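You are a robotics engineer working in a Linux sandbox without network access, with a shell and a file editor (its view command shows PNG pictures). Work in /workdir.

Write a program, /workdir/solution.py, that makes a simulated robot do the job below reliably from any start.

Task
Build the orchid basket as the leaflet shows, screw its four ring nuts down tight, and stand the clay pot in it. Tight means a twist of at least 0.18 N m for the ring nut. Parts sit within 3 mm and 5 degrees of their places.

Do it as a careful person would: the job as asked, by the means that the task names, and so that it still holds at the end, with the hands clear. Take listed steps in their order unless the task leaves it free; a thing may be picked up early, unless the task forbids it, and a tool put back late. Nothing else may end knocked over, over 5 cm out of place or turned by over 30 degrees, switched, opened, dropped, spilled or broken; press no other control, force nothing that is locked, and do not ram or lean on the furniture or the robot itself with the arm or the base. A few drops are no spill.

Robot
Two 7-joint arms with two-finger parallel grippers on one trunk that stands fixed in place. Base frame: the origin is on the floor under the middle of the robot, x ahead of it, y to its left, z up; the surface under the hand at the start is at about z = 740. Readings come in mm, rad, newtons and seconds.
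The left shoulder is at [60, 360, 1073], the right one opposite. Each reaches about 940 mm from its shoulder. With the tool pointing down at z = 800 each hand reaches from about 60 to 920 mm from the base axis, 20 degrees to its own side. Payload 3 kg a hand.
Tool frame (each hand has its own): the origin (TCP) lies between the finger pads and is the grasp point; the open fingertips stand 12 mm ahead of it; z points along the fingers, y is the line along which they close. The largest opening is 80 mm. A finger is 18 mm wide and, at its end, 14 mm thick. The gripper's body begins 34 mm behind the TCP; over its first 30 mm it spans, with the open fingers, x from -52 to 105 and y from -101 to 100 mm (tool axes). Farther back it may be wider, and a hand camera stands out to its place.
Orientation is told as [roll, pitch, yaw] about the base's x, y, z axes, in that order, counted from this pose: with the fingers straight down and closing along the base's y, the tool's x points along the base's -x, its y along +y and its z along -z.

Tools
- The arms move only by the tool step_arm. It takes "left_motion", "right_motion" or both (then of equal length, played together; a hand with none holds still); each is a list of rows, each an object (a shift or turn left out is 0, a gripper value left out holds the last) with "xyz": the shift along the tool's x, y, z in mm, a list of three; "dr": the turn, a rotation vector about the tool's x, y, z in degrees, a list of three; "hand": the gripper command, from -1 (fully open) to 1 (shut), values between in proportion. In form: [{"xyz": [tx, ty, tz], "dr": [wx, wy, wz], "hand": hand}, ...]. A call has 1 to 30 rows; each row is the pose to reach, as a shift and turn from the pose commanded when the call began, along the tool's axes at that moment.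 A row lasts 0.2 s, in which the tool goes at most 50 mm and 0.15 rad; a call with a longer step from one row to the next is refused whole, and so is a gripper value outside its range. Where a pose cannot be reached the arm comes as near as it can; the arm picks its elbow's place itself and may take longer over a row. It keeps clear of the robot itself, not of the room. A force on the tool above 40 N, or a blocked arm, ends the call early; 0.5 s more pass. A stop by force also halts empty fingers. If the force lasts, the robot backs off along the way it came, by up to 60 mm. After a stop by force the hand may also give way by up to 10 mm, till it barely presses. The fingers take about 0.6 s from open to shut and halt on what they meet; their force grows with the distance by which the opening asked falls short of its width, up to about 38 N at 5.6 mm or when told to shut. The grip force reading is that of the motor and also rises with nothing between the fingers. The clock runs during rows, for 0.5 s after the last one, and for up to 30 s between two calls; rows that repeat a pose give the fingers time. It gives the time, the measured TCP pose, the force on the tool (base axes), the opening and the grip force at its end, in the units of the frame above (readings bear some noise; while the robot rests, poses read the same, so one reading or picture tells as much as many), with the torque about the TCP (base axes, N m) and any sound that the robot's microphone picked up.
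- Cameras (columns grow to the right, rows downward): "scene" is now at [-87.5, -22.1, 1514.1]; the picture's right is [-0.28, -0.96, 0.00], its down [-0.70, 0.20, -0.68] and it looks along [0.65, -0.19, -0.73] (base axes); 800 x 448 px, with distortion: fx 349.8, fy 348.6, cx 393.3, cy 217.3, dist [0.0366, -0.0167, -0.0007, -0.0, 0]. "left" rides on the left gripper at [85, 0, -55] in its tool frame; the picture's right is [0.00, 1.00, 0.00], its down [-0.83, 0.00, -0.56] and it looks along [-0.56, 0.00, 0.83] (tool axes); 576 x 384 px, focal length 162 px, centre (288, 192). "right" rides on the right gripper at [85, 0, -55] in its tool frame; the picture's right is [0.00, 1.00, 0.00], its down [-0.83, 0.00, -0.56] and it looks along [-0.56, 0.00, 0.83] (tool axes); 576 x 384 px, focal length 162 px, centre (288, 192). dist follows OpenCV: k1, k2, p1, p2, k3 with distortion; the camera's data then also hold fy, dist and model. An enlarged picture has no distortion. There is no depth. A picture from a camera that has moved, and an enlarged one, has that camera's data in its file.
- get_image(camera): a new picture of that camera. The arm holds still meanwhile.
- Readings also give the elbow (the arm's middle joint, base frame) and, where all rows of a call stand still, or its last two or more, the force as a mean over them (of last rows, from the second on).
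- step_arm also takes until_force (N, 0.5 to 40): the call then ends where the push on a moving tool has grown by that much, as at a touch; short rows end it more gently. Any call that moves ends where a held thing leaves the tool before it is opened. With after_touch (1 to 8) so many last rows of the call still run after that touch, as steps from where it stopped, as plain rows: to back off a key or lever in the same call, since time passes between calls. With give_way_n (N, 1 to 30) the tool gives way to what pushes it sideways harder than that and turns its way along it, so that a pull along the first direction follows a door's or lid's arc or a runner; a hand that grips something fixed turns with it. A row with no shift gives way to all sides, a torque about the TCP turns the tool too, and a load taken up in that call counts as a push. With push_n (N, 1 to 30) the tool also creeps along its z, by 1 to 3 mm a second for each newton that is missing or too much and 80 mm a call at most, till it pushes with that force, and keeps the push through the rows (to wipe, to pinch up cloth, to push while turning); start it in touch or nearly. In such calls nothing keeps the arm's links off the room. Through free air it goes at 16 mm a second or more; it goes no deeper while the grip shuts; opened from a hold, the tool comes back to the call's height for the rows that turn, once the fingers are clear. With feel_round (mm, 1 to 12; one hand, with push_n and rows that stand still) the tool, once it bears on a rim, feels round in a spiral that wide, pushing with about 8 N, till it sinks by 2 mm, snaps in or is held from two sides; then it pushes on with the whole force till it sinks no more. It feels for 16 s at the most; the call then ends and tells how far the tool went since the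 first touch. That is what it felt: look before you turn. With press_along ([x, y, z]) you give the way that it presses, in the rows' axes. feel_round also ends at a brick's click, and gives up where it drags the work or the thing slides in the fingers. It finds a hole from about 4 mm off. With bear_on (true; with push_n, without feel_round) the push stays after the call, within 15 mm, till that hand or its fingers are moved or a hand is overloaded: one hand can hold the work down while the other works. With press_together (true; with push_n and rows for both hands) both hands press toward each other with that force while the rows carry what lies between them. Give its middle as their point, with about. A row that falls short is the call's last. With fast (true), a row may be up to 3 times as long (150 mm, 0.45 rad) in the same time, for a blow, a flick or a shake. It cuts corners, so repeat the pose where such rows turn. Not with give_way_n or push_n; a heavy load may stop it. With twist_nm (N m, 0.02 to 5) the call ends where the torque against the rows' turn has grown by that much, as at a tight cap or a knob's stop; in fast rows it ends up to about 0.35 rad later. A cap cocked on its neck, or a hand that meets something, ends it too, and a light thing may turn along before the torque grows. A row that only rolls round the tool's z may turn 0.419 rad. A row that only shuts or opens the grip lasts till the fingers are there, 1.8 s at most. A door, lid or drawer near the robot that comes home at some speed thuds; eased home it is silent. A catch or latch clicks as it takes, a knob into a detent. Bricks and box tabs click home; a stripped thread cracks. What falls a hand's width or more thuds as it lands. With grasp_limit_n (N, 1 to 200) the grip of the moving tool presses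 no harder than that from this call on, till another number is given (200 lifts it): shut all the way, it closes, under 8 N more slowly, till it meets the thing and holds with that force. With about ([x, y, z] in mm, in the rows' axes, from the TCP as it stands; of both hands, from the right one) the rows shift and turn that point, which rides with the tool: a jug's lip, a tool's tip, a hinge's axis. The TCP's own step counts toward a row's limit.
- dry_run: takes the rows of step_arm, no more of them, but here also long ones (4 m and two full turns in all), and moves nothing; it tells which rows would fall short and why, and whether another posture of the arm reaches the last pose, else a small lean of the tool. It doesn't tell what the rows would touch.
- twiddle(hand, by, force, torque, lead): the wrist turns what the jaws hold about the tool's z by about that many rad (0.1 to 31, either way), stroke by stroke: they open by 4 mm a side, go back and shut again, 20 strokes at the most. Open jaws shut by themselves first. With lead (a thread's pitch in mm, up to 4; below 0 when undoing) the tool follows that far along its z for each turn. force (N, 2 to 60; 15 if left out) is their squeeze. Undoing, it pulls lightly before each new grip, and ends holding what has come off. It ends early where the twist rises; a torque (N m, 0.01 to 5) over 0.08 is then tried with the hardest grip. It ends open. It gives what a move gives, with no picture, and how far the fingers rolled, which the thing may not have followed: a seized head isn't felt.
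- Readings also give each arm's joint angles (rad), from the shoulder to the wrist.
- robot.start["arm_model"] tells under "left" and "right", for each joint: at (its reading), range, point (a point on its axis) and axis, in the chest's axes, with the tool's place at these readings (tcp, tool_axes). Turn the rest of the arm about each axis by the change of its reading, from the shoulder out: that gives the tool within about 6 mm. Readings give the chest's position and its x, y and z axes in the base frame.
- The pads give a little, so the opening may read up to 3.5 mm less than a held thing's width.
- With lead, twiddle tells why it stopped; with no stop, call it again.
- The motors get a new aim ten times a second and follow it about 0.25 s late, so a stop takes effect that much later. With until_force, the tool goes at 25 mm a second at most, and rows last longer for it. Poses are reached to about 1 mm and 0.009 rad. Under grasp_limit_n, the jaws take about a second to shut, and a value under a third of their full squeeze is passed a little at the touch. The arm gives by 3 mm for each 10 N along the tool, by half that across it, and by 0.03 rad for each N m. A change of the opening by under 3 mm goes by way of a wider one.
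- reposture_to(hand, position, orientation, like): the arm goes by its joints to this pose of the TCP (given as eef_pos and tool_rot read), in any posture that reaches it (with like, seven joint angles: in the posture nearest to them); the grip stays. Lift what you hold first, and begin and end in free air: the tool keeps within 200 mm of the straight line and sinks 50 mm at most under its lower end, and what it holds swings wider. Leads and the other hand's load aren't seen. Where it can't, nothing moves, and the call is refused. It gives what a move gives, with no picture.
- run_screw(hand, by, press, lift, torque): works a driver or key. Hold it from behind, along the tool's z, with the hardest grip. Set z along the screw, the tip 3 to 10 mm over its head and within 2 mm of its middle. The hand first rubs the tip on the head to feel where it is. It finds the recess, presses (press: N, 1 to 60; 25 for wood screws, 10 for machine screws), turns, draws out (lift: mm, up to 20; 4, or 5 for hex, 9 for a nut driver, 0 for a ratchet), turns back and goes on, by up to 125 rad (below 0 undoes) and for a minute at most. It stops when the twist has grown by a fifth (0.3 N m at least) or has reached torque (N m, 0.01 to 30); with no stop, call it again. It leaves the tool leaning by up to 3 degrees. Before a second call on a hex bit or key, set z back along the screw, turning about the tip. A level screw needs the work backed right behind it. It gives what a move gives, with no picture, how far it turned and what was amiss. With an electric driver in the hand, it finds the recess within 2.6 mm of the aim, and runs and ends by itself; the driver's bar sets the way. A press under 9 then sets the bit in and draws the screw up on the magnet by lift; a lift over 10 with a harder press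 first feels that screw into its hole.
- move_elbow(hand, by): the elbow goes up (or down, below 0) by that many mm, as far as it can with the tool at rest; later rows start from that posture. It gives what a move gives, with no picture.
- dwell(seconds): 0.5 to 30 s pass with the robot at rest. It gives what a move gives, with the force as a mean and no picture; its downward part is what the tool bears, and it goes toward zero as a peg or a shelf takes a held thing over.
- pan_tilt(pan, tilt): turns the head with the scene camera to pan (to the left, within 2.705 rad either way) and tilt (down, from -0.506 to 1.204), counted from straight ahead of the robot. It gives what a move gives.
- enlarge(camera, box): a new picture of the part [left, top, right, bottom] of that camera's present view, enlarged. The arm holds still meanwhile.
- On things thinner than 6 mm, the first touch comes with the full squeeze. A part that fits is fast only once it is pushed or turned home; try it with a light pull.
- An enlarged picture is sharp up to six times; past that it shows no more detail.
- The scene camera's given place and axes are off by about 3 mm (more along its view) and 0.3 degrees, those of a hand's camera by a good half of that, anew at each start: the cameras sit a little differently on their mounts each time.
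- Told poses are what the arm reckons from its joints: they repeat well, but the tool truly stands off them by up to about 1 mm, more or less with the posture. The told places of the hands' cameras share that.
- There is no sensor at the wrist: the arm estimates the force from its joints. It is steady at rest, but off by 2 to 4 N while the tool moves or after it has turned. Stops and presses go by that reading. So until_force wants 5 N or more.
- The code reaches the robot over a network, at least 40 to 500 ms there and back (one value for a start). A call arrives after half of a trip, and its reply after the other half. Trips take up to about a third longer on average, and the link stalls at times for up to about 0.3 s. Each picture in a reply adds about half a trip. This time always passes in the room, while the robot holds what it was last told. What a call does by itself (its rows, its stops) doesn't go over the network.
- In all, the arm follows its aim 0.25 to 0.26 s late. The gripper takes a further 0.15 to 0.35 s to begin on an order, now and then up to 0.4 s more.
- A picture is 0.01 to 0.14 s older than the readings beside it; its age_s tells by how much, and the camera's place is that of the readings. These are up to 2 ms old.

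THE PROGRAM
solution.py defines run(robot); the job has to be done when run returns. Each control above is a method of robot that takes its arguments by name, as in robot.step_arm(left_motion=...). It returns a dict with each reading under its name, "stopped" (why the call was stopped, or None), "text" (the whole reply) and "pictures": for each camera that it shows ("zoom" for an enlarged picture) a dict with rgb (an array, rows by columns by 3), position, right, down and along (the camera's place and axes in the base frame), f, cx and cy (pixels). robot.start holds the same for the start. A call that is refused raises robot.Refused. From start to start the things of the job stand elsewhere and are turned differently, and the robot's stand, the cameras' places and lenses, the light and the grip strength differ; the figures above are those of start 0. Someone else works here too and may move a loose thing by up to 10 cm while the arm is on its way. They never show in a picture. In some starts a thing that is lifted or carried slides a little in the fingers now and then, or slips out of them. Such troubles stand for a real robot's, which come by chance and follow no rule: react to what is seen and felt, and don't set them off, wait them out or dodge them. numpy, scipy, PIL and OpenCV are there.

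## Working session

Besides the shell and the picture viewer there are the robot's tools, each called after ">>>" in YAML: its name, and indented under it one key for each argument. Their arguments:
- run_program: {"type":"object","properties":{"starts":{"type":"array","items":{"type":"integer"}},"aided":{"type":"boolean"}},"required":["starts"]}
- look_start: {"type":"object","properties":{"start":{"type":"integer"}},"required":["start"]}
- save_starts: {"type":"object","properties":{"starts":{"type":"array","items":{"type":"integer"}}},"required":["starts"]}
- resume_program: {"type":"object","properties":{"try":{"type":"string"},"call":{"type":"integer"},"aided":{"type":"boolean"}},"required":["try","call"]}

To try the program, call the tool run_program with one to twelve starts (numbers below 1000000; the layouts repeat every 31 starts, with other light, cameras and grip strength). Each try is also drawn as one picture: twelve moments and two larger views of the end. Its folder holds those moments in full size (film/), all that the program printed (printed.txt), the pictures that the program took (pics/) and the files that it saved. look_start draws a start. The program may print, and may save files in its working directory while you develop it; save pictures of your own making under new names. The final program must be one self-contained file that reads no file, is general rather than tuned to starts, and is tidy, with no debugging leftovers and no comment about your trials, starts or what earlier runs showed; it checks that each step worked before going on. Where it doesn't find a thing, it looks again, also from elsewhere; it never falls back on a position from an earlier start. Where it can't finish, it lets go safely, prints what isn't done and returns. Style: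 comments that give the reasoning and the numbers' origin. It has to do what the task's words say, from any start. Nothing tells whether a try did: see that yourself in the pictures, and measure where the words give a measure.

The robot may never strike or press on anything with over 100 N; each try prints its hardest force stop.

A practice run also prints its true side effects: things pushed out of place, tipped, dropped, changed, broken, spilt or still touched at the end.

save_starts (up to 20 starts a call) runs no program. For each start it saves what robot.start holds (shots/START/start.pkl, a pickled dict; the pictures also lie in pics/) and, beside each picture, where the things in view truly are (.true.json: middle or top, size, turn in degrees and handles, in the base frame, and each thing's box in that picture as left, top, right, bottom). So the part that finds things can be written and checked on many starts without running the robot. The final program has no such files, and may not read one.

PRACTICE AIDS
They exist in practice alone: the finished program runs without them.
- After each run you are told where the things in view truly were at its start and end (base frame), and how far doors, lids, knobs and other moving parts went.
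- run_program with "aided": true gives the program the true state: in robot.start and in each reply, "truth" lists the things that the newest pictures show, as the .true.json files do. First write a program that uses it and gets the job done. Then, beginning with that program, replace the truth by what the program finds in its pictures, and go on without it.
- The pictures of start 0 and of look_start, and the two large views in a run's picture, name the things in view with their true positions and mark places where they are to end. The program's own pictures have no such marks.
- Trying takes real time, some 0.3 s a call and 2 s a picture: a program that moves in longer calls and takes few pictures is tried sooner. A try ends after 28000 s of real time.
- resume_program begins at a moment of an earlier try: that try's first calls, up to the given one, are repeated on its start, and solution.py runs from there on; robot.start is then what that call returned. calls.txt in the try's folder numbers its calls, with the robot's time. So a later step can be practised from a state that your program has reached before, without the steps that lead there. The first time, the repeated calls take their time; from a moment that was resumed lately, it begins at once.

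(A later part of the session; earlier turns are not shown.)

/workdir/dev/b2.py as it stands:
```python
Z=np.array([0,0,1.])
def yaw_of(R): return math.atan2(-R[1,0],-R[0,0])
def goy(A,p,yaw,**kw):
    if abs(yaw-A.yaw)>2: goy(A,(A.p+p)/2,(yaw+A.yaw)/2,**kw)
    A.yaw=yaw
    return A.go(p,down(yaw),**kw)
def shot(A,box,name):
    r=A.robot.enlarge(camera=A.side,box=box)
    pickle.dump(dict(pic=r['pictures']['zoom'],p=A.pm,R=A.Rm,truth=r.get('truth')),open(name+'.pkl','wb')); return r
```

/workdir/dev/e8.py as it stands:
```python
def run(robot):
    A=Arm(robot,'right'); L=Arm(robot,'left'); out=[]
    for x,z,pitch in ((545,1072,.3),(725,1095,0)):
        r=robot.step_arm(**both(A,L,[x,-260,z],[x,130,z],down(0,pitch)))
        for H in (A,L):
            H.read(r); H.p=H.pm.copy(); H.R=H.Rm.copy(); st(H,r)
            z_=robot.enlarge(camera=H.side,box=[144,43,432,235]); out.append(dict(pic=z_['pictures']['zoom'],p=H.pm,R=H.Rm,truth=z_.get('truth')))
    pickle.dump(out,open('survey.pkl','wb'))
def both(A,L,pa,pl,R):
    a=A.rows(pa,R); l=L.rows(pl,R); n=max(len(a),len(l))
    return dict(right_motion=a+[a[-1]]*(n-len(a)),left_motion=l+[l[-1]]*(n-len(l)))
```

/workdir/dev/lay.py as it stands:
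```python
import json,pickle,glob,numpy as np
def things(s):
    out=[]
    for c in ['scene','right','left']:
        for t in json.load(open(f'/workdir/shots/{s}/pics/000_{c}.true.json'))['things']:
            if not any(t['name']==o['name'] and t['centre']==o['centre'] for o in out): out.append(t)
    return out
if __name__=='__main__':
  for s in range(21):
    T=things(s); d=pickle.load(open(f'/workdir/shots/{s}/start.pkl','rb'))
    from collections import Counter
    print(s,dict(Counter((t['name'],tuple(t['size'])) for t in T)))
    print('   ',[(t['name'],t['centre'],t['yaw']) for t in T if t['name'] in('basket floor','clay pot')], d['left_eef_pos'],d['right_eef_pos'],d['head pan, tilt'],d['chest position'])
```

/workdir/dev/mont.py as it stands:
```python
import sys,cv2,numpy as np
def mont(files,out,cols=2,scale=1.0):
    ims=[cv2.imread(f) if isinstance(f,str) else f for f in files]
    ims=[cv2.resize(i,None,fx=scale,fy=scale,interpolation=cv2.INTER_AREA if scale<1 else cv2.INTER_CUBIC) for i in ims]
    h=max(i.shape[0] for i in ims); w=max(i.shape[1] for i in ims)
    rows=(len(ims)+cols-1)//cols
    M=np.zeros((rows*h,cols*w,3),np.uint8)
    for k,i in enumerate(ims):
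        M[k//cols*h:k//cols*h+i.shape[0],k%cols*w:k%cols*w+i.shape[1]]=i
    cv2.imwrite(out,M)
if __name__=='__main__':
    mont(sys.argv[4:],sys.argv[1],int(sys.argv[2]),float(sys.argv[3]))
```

View /workdir/v/m1.png

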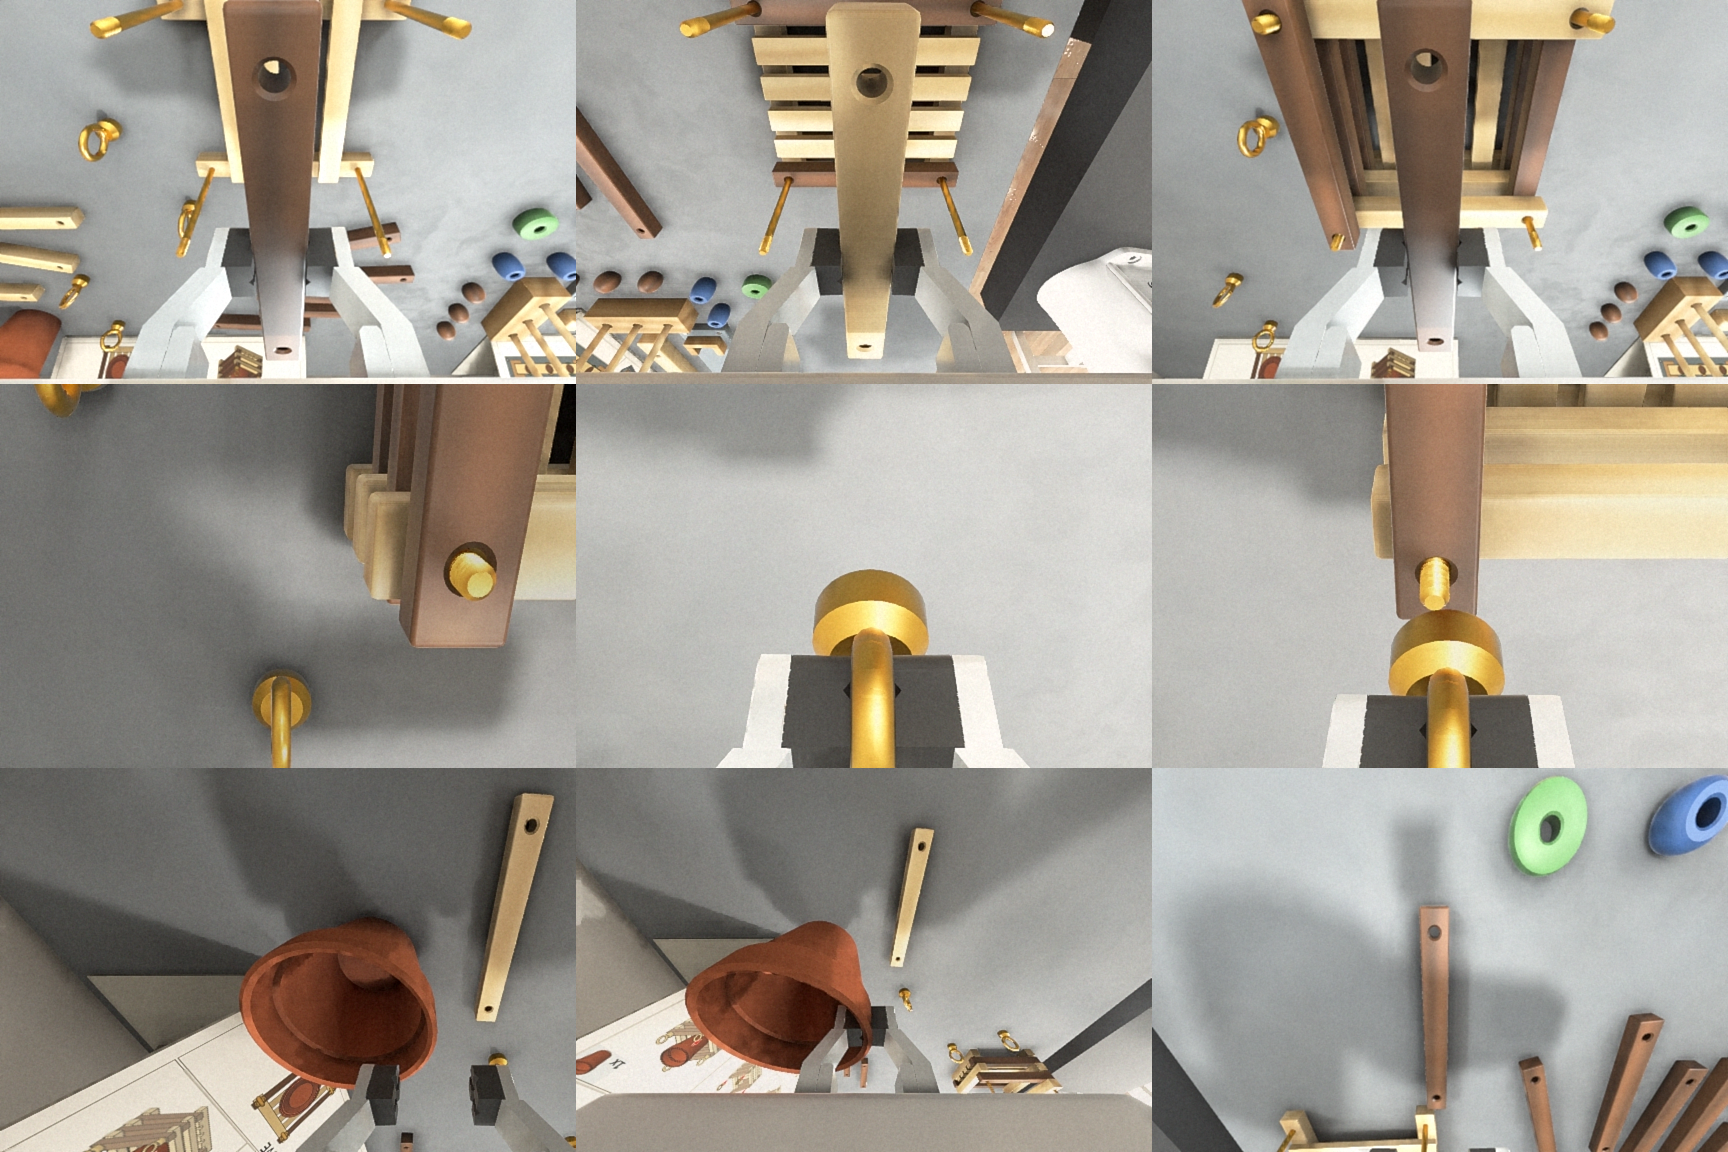

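```bash
cd /workdir; python3 - <<'E'
import sys,pickle,json,glob; sys.path.insert(0,'dev')
from mont import mont; import cv2,numpy as np
ims=[]
for s in (35,48):
    S=pickle.load(open(f'runs/013_start{s}/survey.pkl','rb'))
    ims+=[v['pic']['rgb'][::-1,::-1,::-1].copy() for v in (S[3],S[2],S[1],S[0])]
mont([ims[i] for i in (0,1,4,5,2,3,6,7)],'v/m1.png',4,.8)
from lay import things
print({t['foot_top_z'][0] for s in range(31) for t in things(s)},{t['name'] for s in range(31) for t in things(s)})
P=[pickle.load(open(f'shots/{s}/start.pkl','rb')) for s in range(31)]
for k in('left_eef_pos','right_eef_pos','chest position','left_tool_rot','right_tool_rot','left_elbow','right_elbow'):
    a=np.array([p[k] for p in P]); print(k,a.min(0),a.max(0))
print(P[0]['arm_model']['left']['range'],P[0]['arm_model']['right']['range'])
print(P[0]['arm_model']['right'])
E
```

```text
{740.0} {'dark slat', 'ring nut', 'pale slat', 'basket floor', 'clay pot'}
left_eef_pos [408.3  43.6 993. ] [ 685.5  283.  1093.5]
right_eef_pos [ 389.9 -397.3  991.8] [ 566.8 -220.7 1090.6]
chest position [-1.0000e-01 -2.0000e-01  1.0727e+03] [2.0000e-01 2.0000e-01 1.0732e+03]
left_tool_rot [-0.002 -0.002 -0.002] [0.002 0.002 0.002]
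right_tool_rot [-0.002 -0.003 -0.004] [0.002 0.004 0.002]
left_elbow [  52.8  270.  1330. ] [ 250.9  347.9 1398.9]
right_elbow [ -68.8 -361.1 1373. ] [ 120.9 -345.9 1399.9]
[[-2.86234, 2.86234], [-1.72788, 1.72788], [-2.86234, 2.86234], [0.10472, 3.03687], [-2.86234, 2.86234], [-0.57596, 3.12414], [-3.64774, 2.07694]] [[-2.86234, 2.86234], [-1.72788, 1.72788], [-2.86234, 2.86234], [0.10472, 3.03687], [-2.86234, 2.86234], [-0.57596, 3.12414], [-3.64774, 2.07694]]
{'at': [-0.09809, -0.37141, 0.0089, 2.46545, 0.00349, 1.04772, -0.0918], 'range': [[-2.86234, 2.86234], [-1.72788, 1.72788], [-2.86234, 2.86234], [0.10472, 3.03687], [-2.86234, 2.86234], [-0.57596, 3.12414], [-3.64774, 2.07694]], 'point': [[60.0, -360.0, 0.0], [60.0, -360.0, 0.0], [-54.1, -348.8, 294.5], [22.5, -355.6, 324.4], [394.8, -389.5, 204.0], [394.8, -389.5, 204.0], [482.4, -397.5, 97.0]], 'axis': [[0.0, 0.0, 1.0], [0.0979, 0.9952, 0.0], [-0.3612, 0.0355, 0.9318], [0.0896, 0.996, -0.0032], [0.8626, -0.0793, -0.4997], [0.0914, 0.9958, -0.0002], [-0.0001, -0.0001, -1.0]], 'slides': [False, False, False, False, False, False, False], 'tcp': [482.4, -397.5, -3.0], 'tool_axes': [[-1.0, -0.0003, 0.0001], [-0.0003, 1.0, -0.0001], [-0.0001, -0.0001, -1.0]]}
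```

View /workdir/v/m1.png

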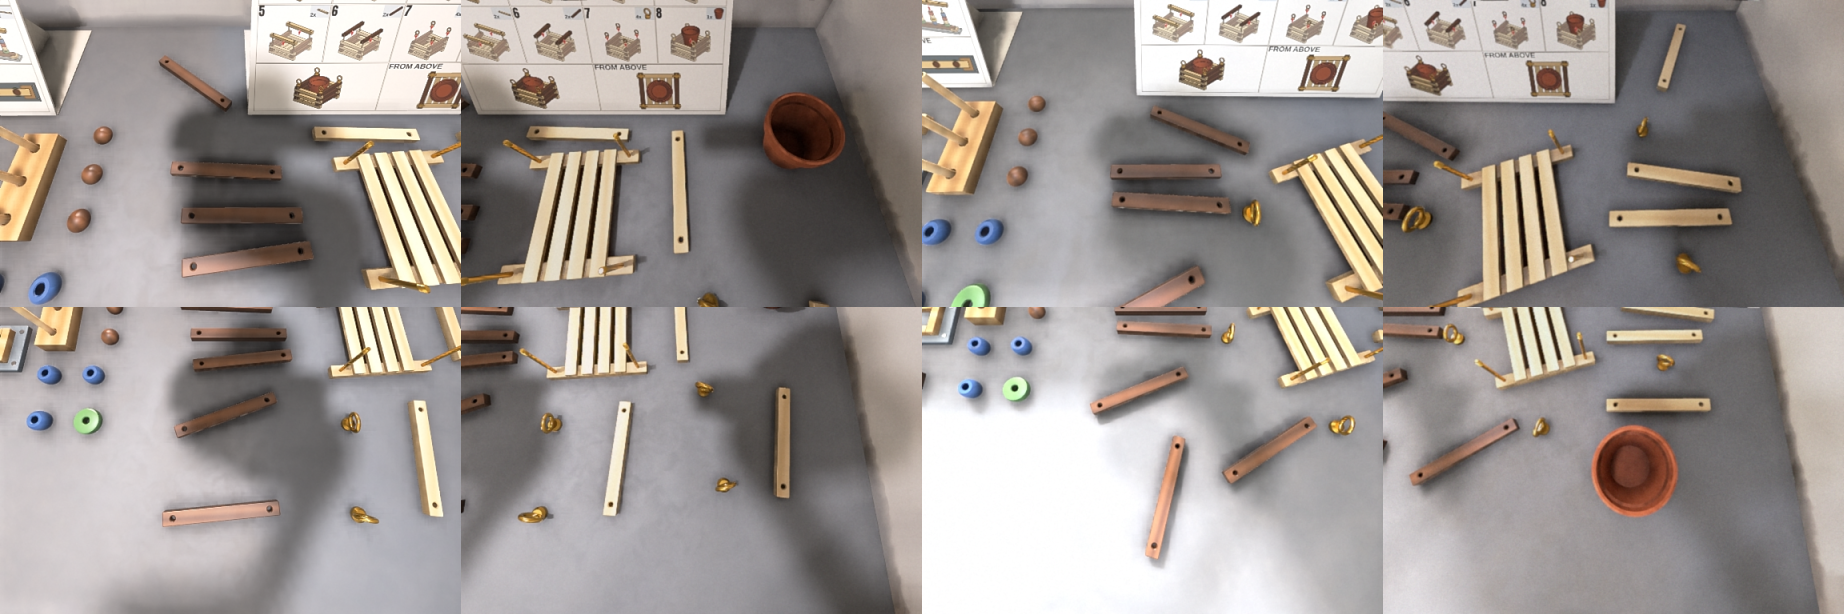

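```bash
cd /workdir; cat dev/base.py dev/b2.py dev/e8.py > solution.py; python3 -c "
print([62+l for l in range(31) if l not in (1,2,4,5,13,17,23,24)])"
```

```text
[62, 65, 68, 69, 70, 71, 72, 73, 74, 76, 77, 78, 80, 81, 82, 83, 84, 87, 88, 89, 90, 91, 92]
```

>>> run_program:
  starts: [62,65,68,69,70,71,72,73,74,76,77,78]
  aided: true

```text
start 62: the program ran to its end; ended at 6 s after 6 calls; force stops 0; side effects: none; picture: runs/016_start62/film.png
truly, at the start (base frame, mm): basket floor middle [665.0, -214.0, 792.0], turned 142.0 degrees; dark slat middle [514.0, -89.0, 748.0], turned 88.0 degrees; dark slat middle [563.0, 42.0, 748.0], turned -83.0 degrees; pale slat middle [474.0, -341.0, 748.0], turned -112.0 degrees; pale slat middle [580.0, -477.0, 748.0], turned -90.0 degrees; dark slat middle [622.0, 71.0, 748.0], turned -85.0 degrees; dark slat middle [688.0, 37.0, 748.0], turned 90.0 degrees; pale slat middle [503.0, -534.0, 748.0], turned -95.0 degrees; pale slat middle [683.0, -451.0, 748.0], turned -56.0 degrees; dark slat middle [734.0, 20.0, 748.0], turned -89.0 degrees; dark slat middle [884.0, 105.0, 748.0], turned -77.0 degrees; clay pot middle [842.0, -518.0, 785.0], turned 147.0 degrees; ring nut middle [441.0, -79.0, 761.0], turned -137.0 degrees; ring nut middle [464.0, 32.0, 761.0], turned 68.0 degrees; ring nut middle [455.0, -506.0, 761.0], turned -5.0 degrees; ring nut middle [447.0, -181.0, 761.0], turned 83.0 degrees
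truly, at the end (base frame, mm): basket floor middle [665.0, -214.0, 792.0], turned 142.0 degrees; dark slat middle [514.0, -89.0, 748.0], turned 88.0 degrees; dark slat middle [563.0, 42.0, 748.0], turned -83.0 degrees; pale slat middle [474.0, -341.0, 748.0], turned -112.0 degrees; pale slat middle [580.0, -477.0, 748.0], turned -90.0 degrees; dark slat middle [622.0, 71.0, 748.0], turned -85.0 degrees; dark slat middle [688.0, 37.0, 748.0], turned 90.0 degrees; pale slat middle [503.0, -534.0, 748.0], turned -95.0 degrees; pale slat middle [683.0, -451.0, 748.0], turned -56.0 degrees; dark slat middle [734.0, 20.0, 748.0], turned -89.0 degrees; dark slat middle [884.0, 105.0, 748.0], turned -77.0 degrees; clay pot middle [842.0, -518.0, 785.0], turned 147.0 degrees; ring nut middle [441.0, -79.0, 761.0], turned -137.0 degrees; ring nut middle [464.0, 32.0, 761.0], turned 68.0 degrees; ring nut middle [455.0, -506.0, 761.0], turned -5.0 degrees; ring nut middle [447.0, -181.0, 761.0], turned 83.0 degrees

start 65: the program ran to its end; ended at 5 s after 6 calls; force stops 0; side effects: none; picture: runs/016_start65/film.png
truly, at the start (base frame, mm): basket floor middle [621.0, -117.0, 792.0], turned -88.0 degrees; dark slat middle [400.0, 128.0, 748.0], turned 177.0 degrees; dark slat middle [446.0, -48.0, 748.0], turned 178.0 degrees; pale slat middle [515.0, -354.0, 748.0], turned -90.0 degrees; pale slat middle [394.0, -208.0, 748.0], turned 162.0 degrees; dark slat middle [521.0, 189.0, 748.0], turned 99.0 degrees; dark slat middle [699.0, 149.0, 748.0], turned 99.0 degrees; pale slat middle [596.0, -348.0, 748.0], turned 116.0 degrees; pale slat middle [671.0, -345.0, 748.0], turned -90.0 degrees; dark slat middle [602.0, 169.0, 748.0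], turned 117.0 degrees; dark slat middle [832.0, 210.0, 748.0], turned 132.0 degrees; clay pot middle [754.0, -347.0, 785.0], turned 96.0 degrees; ring nut middle [508.0, -214.0, 761.0], turned -126.0 degrees; ring nut middle [706.0, 4.0, 761.0], turned -134.0 degrees; ring nut middle [466.0, -371.0, 761.0], turned -27.0 degrees; ring nut middle [443.0, 79.0, 761.0], turned -135.0 degrees
truly, at the end (base frame, mm): basket floor middle [621.0, -117.0, 792.0], turned -88.0 degrees; dark slat middle [400.0, 128.0, 748.0], turned 177.0 degrees; dark slat middle [446.0, -48.0, 748.0], turned 178.0 degrees; pale slat middle [515.0, -354.0, 748.0], turned -90.0 degrees; pale slat middle [394.0, -208.0, 748.0], turned 162.0 degrees; dark slat middle [521.0, 189.0, 748.0], turned 99.0 degrees; dark slat middle [699.0, 149.0, 748.0], turned 99.0 degrees; pale slat middle [596.0, -348.0, 748.0], turned 116.0 degrees; pale slat middle [671.0, -345.0, 748.0], turned -90.0 degrees; dark slat middle [602.0, 169.0, 748.0], turned 117.0 degrees; dark slat middle [832.0, 210.0, 748.0], turned 132.0 degrees; clay pot middle [754.0, -347.0, 785.0], turned 96.0 degrees; ring nut middle [508.0, -214.0, 761.0], turned -126.0 degrees; ring nut middle [706.0, 4.0, 761.0], turned -134.0 degrees; ring nut middle [466.0, -371.0, 761.0], turned -27.0 degrees; ring nut middle [443.0, 79.0, 761.0], turned -135.0 degrees

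start 68: the program ran to its end; ended at 6 s after 6 calls; force stops 0; side effects: none; picture: runs/016_start68/film.png
truly, at the start (base frame, mm): basket floor middle [700.0, -110.0, 792.0], turned -90.0 degrees; dark slat middle [563.0, 101.0, 748.0], turned -34.0 degrees; dark slat middle [487.0, -83.0, 748.0], turned -12.0 degrees; pale slat middle [548.0, -376.0, 748.0], turned -100.0 degrees; pale slat middle [527.0, -232.0, 748.0], turned 5.0 degrees; dark slat middle [678.0, 109.0, 748.0], turned -97.0 degrees; dark slat middle [728.0, 132.0, 748.0], turned 93.0 degrees; pale slat middle [623.0, -375.0, 748.0], turned -93.0 degrees; pale slat middle [686.0, -361.0, 748.0], turned -80.0 degrees; dark slat middle [787.0, 100.0, 748.0], turned -94.0 degrees; dark slat middle [840.0, 134.0, 748.0], turned -91.0 degrees; clay pot middle [800.0, -358.0, 785.0], turned 180.0 degrees; ring nut middle [564.0, -163.0, 761.0], turned -81.0 degrees; ring nut middle [649.0, 277.0, 761.0], turned 64.0 degrees; ring nut middle [811.0, -143.0, 761.0], turned 71.0 degrees; ring nut middle [476.0, -396.0, 761.0], turned 107.0 degrees
truly, at the end (base frame, mm): basket floor middle [700.0, -110.0, 792.0], turned -90.0 degrees; dark slat middle [563.0, 101.0, 748.0], turned -34.0 degrees; dark slat middle [487.0, -83.0, 748.0], turned -12.0 degrees; pale slat middle [548.0, -376.0, 748.0], turned -100.0 degrees; pale slat middle [527.0, -232.0, 748.0], turned 5.0 degrees; dark slat middle [678.0, 109.0, 748.0], turned -97.0 degrees; dark slat middle [728.0, 132.0, 748.0], turned 93.0 degrees; pale slat middle [623.0, -375.0, 748.0], turned -93.0 degrees; pale slat middle [686.0, -361.0, 748.0], turned -80.0 degrees; dark slat middle [787.0, 100.0, 748.0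], turned -94.0 degrees; dark slat middle [840.0, 134.0, 748.0], turned -91.0 degrees; clay pot middle [800.0, -358.0, 785.0], turned 180.0 degrees; ring nut middle [564.0, -163.0, 761.0], turned -81.0 degrees; ring nut middle [649.0, 277.0, 761.0], turned 64.0 degrees; ring nut middle [811.0, -143.0, 761.0], turned 71.0 degrees; ring nut middle [476.0, -396.0, 761.0], turned 107.0 degrees

start 69: the program ran to its end; ended at 5 s after 6 calls; force stops 0; side effects: none; picture: runs/016_start69/film.png
truly, at the start (base frame, mm): basket floor middle [638.0, -99.0, 792.0], turned -84.0 degrees; dark slat middle [530.0, 148.0, 748.0], turned -84.0 degrees; dark slat middle [587.0, 91.0, 748.0], turned -88.0 degrees; pale slat middle [770.0, -202.0, 748.0], turned 90.0 degrees; pale slat middle [570.0, -336.0, 748.0], turned -93.0 degrees; dark slat middle [648.0, 88.0, 748.0], turned 108.0 degrees; dark slat middle [472.0, 156.0, 748.0], turned 83.0 degrees; pale slat middle [618.0, -335.0, 748.0], turned -96.0 degrees; pale slat middle [696.0, -291.0, 748.0], turned -76.0 degrees; dark slat middle [723.0, 142.0, 748.0], turned -86.0 degrees; dark slat middle [770.0, 140.0, 748.0], turned -86.0 degrees; clay pot middle [812.0, -431.0, 785.0], turned 165.0 degrees; ring nut middle [467.0, -107.0, 761.0], turned 48.0 degrees; ring nut middle [426.0, -169.0, 761.0], turned -127.0 degrees; ring nut middle [469.0, -348.0, 761.0], turned 31.0 degrees; ring nut middle [500.0, -197.0, 761.0], turned 77.0 degrees
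truly, at the end (base frame, mm): basket floor middle [638.0, -99.0, 792.0], turned -84.0 degrees; dark slat middle [530.0, 148.0, 748.0], turned -84.0 degrees; dark slat middle [587.0, 91.0, 748.0], turned -88.0 degrees; pale slat middle [770.0, -202.0, 748.0], turned 90.0 degrees; pale slat middle [570.0, -336.0, 748.0], turned -93.0 degrees; dark slat middle [648.0, 88.0, 748.0], turned 108.0 degrees; dark slat middle [472.0, 156.0, 748.0], turned 83.0 degrees; pale slat middle [618.0, -335.0, 748.0], turned -96.0 degrees; pale slat middle [696.0, -291.0, 748.0], turned -76.0 degrees; dark slat middle [723.0, 142.0, 748.0], turned -86.0 degrees; dark slat middle [770.0, 140.0, 748.0], turned -86.0 degrees; clay pot middle [812.0, -431.0, 785.0], turned 165.0 degrees; ring nut middle [467.0, -107.0, 761.0], turned 48.0 degrees; ring nut middle [426.0, -169.0, 761.0], turned -127.0 degrees; ring nut middle [469.0, -348.0, 761.0], turned 31.0 degrees; ring nut middle [500.0, -197.0, 761.0], turned 77.0 degrees

start 70: the program ran to its end; ended at 5 s after 6 calls; force stops 0; side effects: none; picture: runs/016_start70/film.png
truly, at the start (base frame, mm): basket floor middle [697.0, -94.0, 792.0], turned -83.0 degrees; dark slat middle [505.0, 133.0, 748.0], turned -74.0 degrees; dark slat middle [575.0, 150.0, 748.0], turned -82.0 degrees; pale slat middle [532.0, -349.0, 748.0], turned -92.0 degrees; pale slat middle [573.0, -293.0, 748.0], turned -88.0 degrees; dark slat middle [637.0, 120.0, 748.0], turned -89.0 degrees; dark slat middle [675.0, 118.0, 748.0], turned -88.0 degrees; pale slat middle [436.0, -270.0, 748.0], turned 61.0 degrees; pale slat middle [647.0, -368.0, 748.0], turned 113.0 degrees; dark slat middle [733.0, 130.0, 748.0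], turned -94.0 degrees; dark slat middle [778.0, 109.0, 748.0], turned -91.0 degrees; clay pot middle [804.0, -419.0, 785.0], turned -128.0 degrees; ring nut middle [632.0, -217.0, 761.0], turned -88.0 degrees; ring nut middle [419.0, 170.0, 761.0], turned -16.0 degrees; ring nut middle [555.0, -135.0, 761.0], turned 131.0 degrees; ring nut middle [437.0, -103.0, 761.0], turned -23.0 degrees
truly, at the end (base frame, mm): basket floor middle [697.0, -94.0, 792.0], turned -83.0 degrees; dark slat middle [505.0, 133.0, 748.0], turned -74.0 degrees; dark slat middle [575.0, 150.0, 748.0], turned -82.0 degrees; pale slat middle [532.0, -349.0, 748.0], turned -92.0 degrees; pale slat middle [573.0, -293.0, 748.0], turned -88.0 degrees; dark slat middle [637.0, 120.0, 748.0], turned -89.0 degrees; dark slat middle [675.0, 118.0, 748.0], turned -88.0 degrees; pale slat middle [436.0, -270.0, 748.0], turned 61.0 degrees; pale slat middle [647.0, -368.0, 748.0], turned 113.0 degrees; dark slat middle [733.0, 130.0, 748.0], turned -94.0 degrees; dark slat middle [778.0, 109.0, 748.0], turned -91.0 degrees; clay pot middle [804.0, -419.0, 785.0], turned -128.0 degrees; ring nut middle [632.0, -217.0, 761.0], turned -88.0 degrees; ring nut middle [419.0, 170.0, 761.0], turned -16.0 degrees; ring nut middle [555.0, -135.0, 761.0], turned 131.0 degrees; ring nut middle [437.0, -103.0, 761.0], turned -23.0 degrees

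start 71: the program ran to its end; ended at 4 s after 6 calls; force stops 0; side effects: none; picture: runs/016_start71/film.png
truly, at the start (base frame, mm): basket floor middle [665.0, -155.0, 792.0], turned -78.0 degrees; dark slat middle [420.0, 55.0, 748.0], turned -69.0 degrees; dark slat middle [623.0, 45.0, 748.0], turned 158.0 degrees; pale slat middle [568.0, -427.0, 748.0], turned -97.0 degrees; pale slat middle [371.0, -335.0, 748.0], turned -67.0 degrees; dark slat middle [475.0, -144.0, 748.0], turned -48.0 degrees; dark slat middle [729.0, 74.0, 748.0], turned -91.0 degrees; pale slat middle [650.0, -461.0, 748.0], turned 63.0 degrees; pale slat middle [747.0, -418.0, 748.0], turned -88.0 degrees; dark slat middle [780.0, 48.0, 748.0], turned -89.0 degrees; dark slat middle [824.0, 55.0, 748.0], turned -88.0 degrees; clay pot middle [890.0, -468.0, 785.0], turned 31.0 degrees; ring nut middle [615.0, 168.0, 761.0], turned -140.0 degrees; ring nut middle [505.0, -301.0, 761.0], turned -88.0 degrees; ring nut middle [668.0, -280.0, 761.0], turned 5.0 degrees; ring nut middle [814.0, -101.0, 761.0], turned -27.0 degrees
truly, at the end (base frame, mm): basket floor middle [665.0, -155.0, 792.0], turned -78.0 degrees; dark slat middle [420.0, 55.0, 748.0], turned -69.0 degrees; dark slat middle [623.0, 45.0, 748.0], turned 158.0 degrees; pale slat middle [568.0, -427.0, 748.0], turned -97.0 degrees; pale slat middle [371.0, -335.0, 748.0], turned -67.0 degrees; dark slat middle [475.0, -144.0, 748.0], turned -48.0 degrees; dark slat middle [729.0, 74.0, 748.0], turned -91.0 degrees; pale slat middle [650.0, -461.0, 748.0], turned 63.0 degrees; pale slat middle [747.0, -418.0, 748.0], turned -88.0 degrees; dark slat middle [780.0, 48.0, 748.0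], turned -89.0 degrees; dark slat middle [824.0, 55.0, 748.0], turned -88.0 degrees; clay pot middle [890.0, -468.0, 785.0], turned 31.0 degrees; ring nut middle [615.0, 168.0, 761.0], turned -140.0 degrees; ring nut middle [505.0, -301.0, 761.0], turned -88.0 degrees; ring nut middle [668.0, -280.0, 761.0], turned 5.0 degrees; ring nut middle [814.0, -101.0, 761.0], turned -27.0 degrees

start 72: the program ran to its end; ended at 3 s after 6 calls; force stops 0; side effects: none; picture: runs/016_start72/film.png
truly, at the start (base frame, mm): basket floor middle [644.0, -181.0, 792.0], turned -106.0 degrees; dark slat middle [537.0, 74.0, 748.0], turned 93.0 degrees; dark slat middle [420.0, -11.0, 748.0], turned -76.0 degrees; pale slat middle [535.0, -400.0, 748.0], turned -87.0 degrees; pale slat middle [404.0, -379.0, 748.0], turned -109.0 degrees; dark slat middle [586.0, 102.0, 748.0], turned 96.0 degrees; dark slat middle [642.0, 82.0, 748.0], turned -97.0 degrees; pale slat middle [651.0, -337.0, 748.0], turned -173.0 degrees; pale slat middle [767.0, -278.0, 748.0], turned -89.0 degrees; dark slat middle [706.0, 76.0, 748.0], turned -79.0 degrees; dark slat middle [881.0, 141.0, 748.0], turned -149.0 degrees; clay pot middle [809.0, -443.0, 785.0], turned -36.0 degrees; ring nut middle [409.0, -197.0, 761.0], turned -138.0 degrees; ring nut middle [677.0, -51.0, 761.0], turned -161.0 degrees; ring nut middle [498.0, -85.0, 761.0], turned -96.0 degrees; ring nut middle [492.0, -245.0, 761.0], turned -102.0 degrees
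truly, at the end (base frame, mm): basket floor middle [644.0, -181.0, 792.0], turned -106.0 degrees; dark slat middle [537.0, 74.0, 748.0], turned 93.0 degrees; dark slat middle [420.0, -11.0, 748.0], turned -76.0 degrees; pale slat middle [535.0, -400.0, 748.0], turned -87.0 degrees; pale slat middle [404.0, -379.0, 748.0], turned -109.0 degrees; dark slat middle [586.0, 102.0, 748.0], turned 96.0 degrees; dark slat middle [642.0, 82.0, 748.0], turned -97.0 degrees; pale slat middle [651.0, -337.0, 748.0], turned -173.0 degrees; pale slat middle [767.0, -278.0, 748.0], turned -89.0 degrees; dark slat middle [706.0, 76.0, 748.0], turned -79.0 degrees; dark slat middle [881.0, 141.0, 748.0], turned -149.0 degrees; clay pot middle [809.0, -443.0, 785.0], turned -36.0 degrees; ring nut middle [409.0, -197.0, 761.0], turned -138.0 degrees; ring nut middle [677.0, -51.0, 761.0], turned -161.0 degrees; ring nut middle [498.0, -85.0, 761.0], turned -96.0 degrees; ring nut middle [492.0, -245.0, 761.0], turned -102.0 degrees

start 73: the program ran to its end; ended at 4 s after 6 calls; force stops 0; side effects: none; picture: runs/016_start73/film.png
truly, at the start (base frame, mm): basket floor middle [640.0, -93.0, 792.0], turned 104.0 degrees; dark slat middle [537.0, 160.0, 748.0], turned -100.0 degrees; dark slat middle [625.0, 115.0, 748.0], turned -90.0 degrees; pale slat middle [504.0, -386.0, 748.0], turned -66.0 degrees; pale slat middle [615.0, -380.0, 748.0], turned -103.0 degrees; dark slat middle [679.0, 133.0, 748.0], turned -97.0 degrees; dark slat middle [741.0, 147.0, 748.0], turned -98.0 degrees; pale slat middle [680.0, -377.0, 748.0], turned -94.0 degrees; pale slat middle [800.0, -240.0, 748.0], turned -98.0 degrees; dark slat middle [592.0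, 155.0, 748.0], turned -88.0 degrees; dark slat middle [804.0, 162.0, 748.0], turned 95.0 degrees; clay pot middle [835.0, -413.0, 785.0], turned 115.0 degrees; ring nut middle [761.0, -78.0, 761.0], turned -108.0 degrees; ring nut middle [793.0, 13.0, 761.0], turned -8.0 degrees; ring nut middle [433.0, -51.0, 761.0], turned 163.0 degrees; ring nut middle [575.0, -263.0, 761.0], turned -31.0 degrees
truly, at the end (base frame, mm): basket floor middle [640.0, -93.0, 792.0], turned 104.0 degrees; dark slat middle [537.0, 160.0, 748.0], turned -100.0 degrees; dark slat middle [625.0, 115.0, 748.0], turned -90.0 degrees; pale slat middle [504.0, -386.0, 748.0], turned -66.0 degrees; pale slat middle [615.0, -380.0, 748.0], turned -103.0 degrees; dark slat middle [679.0, 133.0, 748.0], turned -97.0 degrees; dark slat middle [741.0, 147.0, 748.0], turned -98.0 degrees; pale slat middle [680.0, -377.0, 748.0], turned -94.0 degrees; pale slat middle [800.0, -240.0, 748.0], turned -98.0 degrees; dark slat middle [592.0, 155.0, 748.0], turned -88.0 degrees; dark slat middle [804.0, 162.0, 748.0], turned 95.0 degrees; clay pot middle [835.0, -413.0, 785.0], turned 115.0 degrees; ring nut middle [761.0, -78.0, 761.0], turned -108.0 degrees; ring nut middle [793.0, 13.0, 761.0], turned -8.0 degrees; ring nut middle [433.0, -51.0, 761.0], turned 163.0 degrees; ring nut middle [575.0, -263.0, 761.0], turned -31.0 degrees

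start 74: the program ran to its end; ended at 5 s after 6 calls; force stops 0; side effects: none; picture: runs/016_start74/film.png
truly, at the start (base frame, mm): basket floor middle [650.0, -160.0, 792.0], turned -90.0 degrees; dark slat middle [449.0, 71.0, 748.0], turned -57.0 degrees; dark slat middle [571.0, 69.0, 748.0], turned -77.0 degrees; pale slat middle [520.0, -437.0, 748.0], turned -91.0 degrees; pale slat middle [466.0, -330.0, 748.0], turned -79.0 degrees; dark slat middle [772.0, -154.0, 748.0], turned -88.0 degrees; dark slat middle [661.0, 77.0, 748.0], turned -88.0 degrees; pale slat middle [630.0, -337.0, 748.0], turned -94.0 degrees; pale slat middle [675.0, -394.0, 748.0], turned -89.0 degrees; dark slat middle [584.0, -43.0, 748.0], turned 4.0 degrees; dark slat middle [754.0, 103.0, 748.0], turned 84.0 degrees; clay pot middle [787.0, -487.0, 785.0], turned 154.0 degrees; ring nut middle [568.0, -357.0, 761.0], turned 15.0 degrees; ring nut middle [534.0, -156.0, 761.0], turned -39.0 degrees; ring nut middle [394.0, -325.0, 761.0], turned 128.0 degrees; ring nut middle [435.0, -78.0, 761.0], turned -36.0 degrees
truly, at the end (base frame, mm): basket floor middle [650.0, -160.0, 792.0], turned -90.0 degrees; dark slat middle [449.0, 71.0, 748.0], turned -57.0 degrees; dark slat middle [571.0, 69.0, 748.0], turned -77.0 degrees; pale slat middle [520.0, -437.0, 748.0], turned -91.0 degrees; pale slat middle [466.0, -330.0, 748.0], turned -79.0 degrees; dark slat middle [772.0, -154.0, 748.0], turned -88.0 degrees; dark slat middle [661.0, 77.0, 748.0], turned -88.0 degrees; pale slat middle [630.0, -337.0, 748.0], turned -94.0 degrees; pale slat middle [675.0, -394.0, 748.0], turned -89.0 degrees; dark slat middle [584.0, -43.0, 748.0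], turned 4.0 degrees; dark slat middle [754.0, 103.0, 748.0], turned 84.0 degrees; clay pot middle [787.0, -487.0, 785.0], turned 154.0 degrees; ring nut middle [568.0, -357.0, 761.0], turned 15.0 degrees; ring nut middle [534.0, -156.0, 761.0], turned -39.0 degrees; ring nut middle [394.0, -325.0, 761.0], turned 128.0 degrees; ring nut middle [435.0, -78.0, 761.0], turned -36.0 degrees

start 76: the program ran to its end; ended at 5 s after 6 calls; force stops 0; side effects: none; picture: runs/016_start76/film.png
truly, at the start (base frame, mm): basket floor middle [647.0, -130.0, 792.0], turned -90.0 degrees; dark slat middle [406.0, 4.0, 748.0], turned 52.0 degrees; dark slat middle [578.0, 167.0, 748.0], turned -88.0 degrees; pale slat middle [472.0, -343.0, 748.0], turned -82.0 degrees; pale slat middle [552.0, -363.0, 748.0], turned 115.0 degrees; dark slat middle [639.0, 152.0, 748.0], turned -97.0 degrees; dark slat middle [766.0, -221.0, 748.0], turned 100.0 degrees; pale slat middle [620.0, -329.0, 748.0], turned -91.0 degrees; pale slat middle [700.0, -391.0, 748.0], turned -88.0 degrees; dark slat middle [449.0, 179.0, 748.0], turned -81.0 degrees; dark slat middle [716.0, 119.0, 748.0], turned 90.0 degrees; clay pot middle [830.0, -410.0, 785.0], turned 158.0 degrees; ring nut middle [418.0, -264.0, 761.0], turned 46.0 degrees; ring nut middle [449.0, -198.0, 761.0], turned -87.0 degrees; ring nut middle [525.0, -135.0, 761.0], turned -61.0 degrees; ring nut middle [503.0, -4.0, 761.0], turned 54.0 degrees
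truly, at the end (base frame, mm): basket floor middle [647.0, -130.0, 792.0], turned -90.0 degrees; dark slat middle [406.0, 4.0, 748.0], turned 52.0 degrees; dark slat middle [578.0, 167.0, 748.0], turned -88.0 degrees; pale slat middle [472.0, -343.0, 748.0], turned -82.0 degrees; pale slat middle [552.0, -363.0, 748.0], turned 115.0 degrees; dark slat middle [639.0, 152.0, 748.0], turned -97.0 degrees; dark slat middle [766.0, -221.0, 748.0], turned 100.0 degrees; pale slat middle [620.0, -329.0, 748.0], turned -91.0 degrees; pale slat middle [700.0, -391.0, 748.0], turned -88.0 degrees; dark slat middle [449.0, 179.0, 748.0], turned -81.0 degrees; dark slat middle [716.0, 119.0, 748.0], turned 90.0 degrees; clay pot middle [830.0, -410.0, 785.0], turned 158.0 degrees; ring nut middle [418.0, -264.0, 761.0], turned 46.0 degrees; ring nut middle [449.0, -198.0, 761.0], turned -87.0 degrees; ring nut middle [525.0, -135.0, 761.0], turned -61.0 degrees; ring nut middle [503.0, -4.0, 761.0], turned 54.0 degrees

start 77: the program ran to its end; ended at 4 s after 6 calls; force stops 0; side effects: none; picture: runs/016_start77/film.png
truly, at the start (base frame, mm): basket floor middle [716.0, -176.0, 792.0], turned 96.0 degrees; dark slat middle [410.0, 104.0, 748.0], turned 60.0 degrees; dark slat middle [621.0, 157.0, 748.0], turned -100.0 degrees; pale slat middle [466.0, -404.0, 748.0], turned 65.0 degrees; pale slat middle [461.0, -154.0, 748.0], turned -151.0 degrees; dark slat middle [675.0, 115.0, 748.0], turned -90.0 degrees; dark slat middle [724.0, 65.0, 748.0], turned -85.0 degrees; pale slat middle [673.0, -383.0, 748.0], turned -78.0 degrees; pale slat middle [582.0, -347.0, 748.0], turned 78.0 degrees; dark slat middle [784.0, 145.0, 748.0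], turned -93.0 degrees; dark slat middle [834.0, 124.0, 748.0], turned -90.0 degrees; clay pot middle [811.0, -347.0, 785.0], turned 90.0 degrees; ring nut middle [471.0, -57.0, 761.0], turned 141.0 degrees; ring nut middle [585.0, -123.0, 761.0], turned 111.0 degrees; ring nut middle [540.0, 29.0, 761.0], turned 162.0 degrees; ring nut middle [658.0, -41.0, 761.0], turned -91.0 degrees
truly, at the end (base frame, mm): basket floor middle [716.0, -176.0, 792.0], turned 96.0 degrees; dark slat middle [410.0, 104.0, 748.0], turned 60.0 degrees; dark slat middle [621.0, 157.0, 748.0], turned -100.0 degrees; pale slat middle [466.0, -404.0, 748.0], turned 65.0 degrees; pale slat middle [461.0, -154.0, 748.0], turned -151.0 degrees; dark slat middle [675.0, 115.0, 748.0], turned -90.0 degrees; dark slat middle [724.0, 65.0, 748.0], turned -85.0 degrees; pale slat middle [673.0, -383.0, 748.0], turned -78.0 degrees; pale slat middle [582.0, -347.0, 748.0], turned 78.0 degrees; dark slat middle [784.0, 145.0, 748.0], turned -93.0 degrees; dark slat middle [834.0, 124.0, 748.0], turned -90.0 degrees; clay pot middle [811.0, -347.0, 785.0], turned 90.0 degrees; ring nut middle [471.0, -57.0, 761.0], turned 141.0 degrees; ring nut middle [585.0, -123.0, 761.0], turned 111.0 degrees; ring nut middle [540.0, 29.0, 761.0], turned 162.0 degrees; ring nut middle [658.0, -41.0, 761.0], turned -91.0 degrees

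start 78: the program ran to its end; ended at 5 s after 6 calls; force stops 0; side effects: none; picture: runs/016_start78/film.png
truly, at the start (base frame, mm): basket floor middle [665.0, -84.0, 792.0], turned -106.0 degrees; dark slat middle [577.0, 168.0, 748.0], turned -97.0 degrees; dark slat middle [647.0, 141.0, 748.0], turned -105.0 degrees; pale slat middle [376.0, -195.0, 748.0], turned 114.0 degrees; pale slat middle [632.0, -423.0, 748.0], turned -86.0 degrees; dark slat middle [501.0, -93.0, 748.0], turned 76.0 degrees; dark slat middle [735.0, 156.0, 748.0], turned -93.0 degrees; pale slat middle [684.0, -349.0, 748.0], turned -92.0 degrees; pale slat middle [751.0, -290.0, 748.0], turned -95.0 degrees; dark slat middle [819.0, -33.0, 748.0], turned -90.0 degrees; dark slat middle [856.0, 208.0, 748.0], turned 127.0 degrees; clay pot middle [907.0, -429.0, 785.0], turned -37.0 degrees; ring nut middle [393.0, 6.0, 761.0], turned -144.0 degrees; ring nut middle [612.0, -228.0, 761.0], turned -65.0 degrees; ring nut middle [804.0, -258.0, 761.0], turned -134.0 degrees; ring nut middle [551.0, -228.0, 761.0], turned 174.0 degrees
truly, at the end (base frame, mm): basket floor middle [665.0, -84.0, 792.0], turned -106.0 degrees; dark slat middle [577.0, 168.0, 748.0], turned -97.0 degrees; dark slat middle [647.0, 141.0, 748.0], turned -105.0 degrees; pale slat middle [376.0, -195.0, 748.0], turned 114.0 degrees; pale slat middle [632.0, -423.0, 748.0], turned -86.0 degrees; dark slat middle [501.0, -93.0, 748.0], turned 76.0 degrees; dark slat middle [735.0, 156.0, 748.0], turned -93.0 degrees; pale slat middle [684.0, -349.0, 748.0], turned -92.0 degrees; pale slat middle [751.0, -290.0, 748.0], turned -95.0 degrees; dark slat middle [819.0, -33.0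, 748.0], turned -90.0 degrees; dark slat middle [856.0, 208.0, 748.0], turned 127.0 degrees; clay pot middle [907.0, -429.0, 785.0], turned -37.0 degrees; ring nut middle [393.0, 6.0, 761.0], turned -144.0 degrees; ring nut middle [612.0, -228.0, 761.0], turned -65.0 degrees; ring nut middle [804.0, -258.0, 761.0], turned -134.0 degrees; ring nut middle [551.0, -228.0, 761.0], turned 174.0 degrees
```

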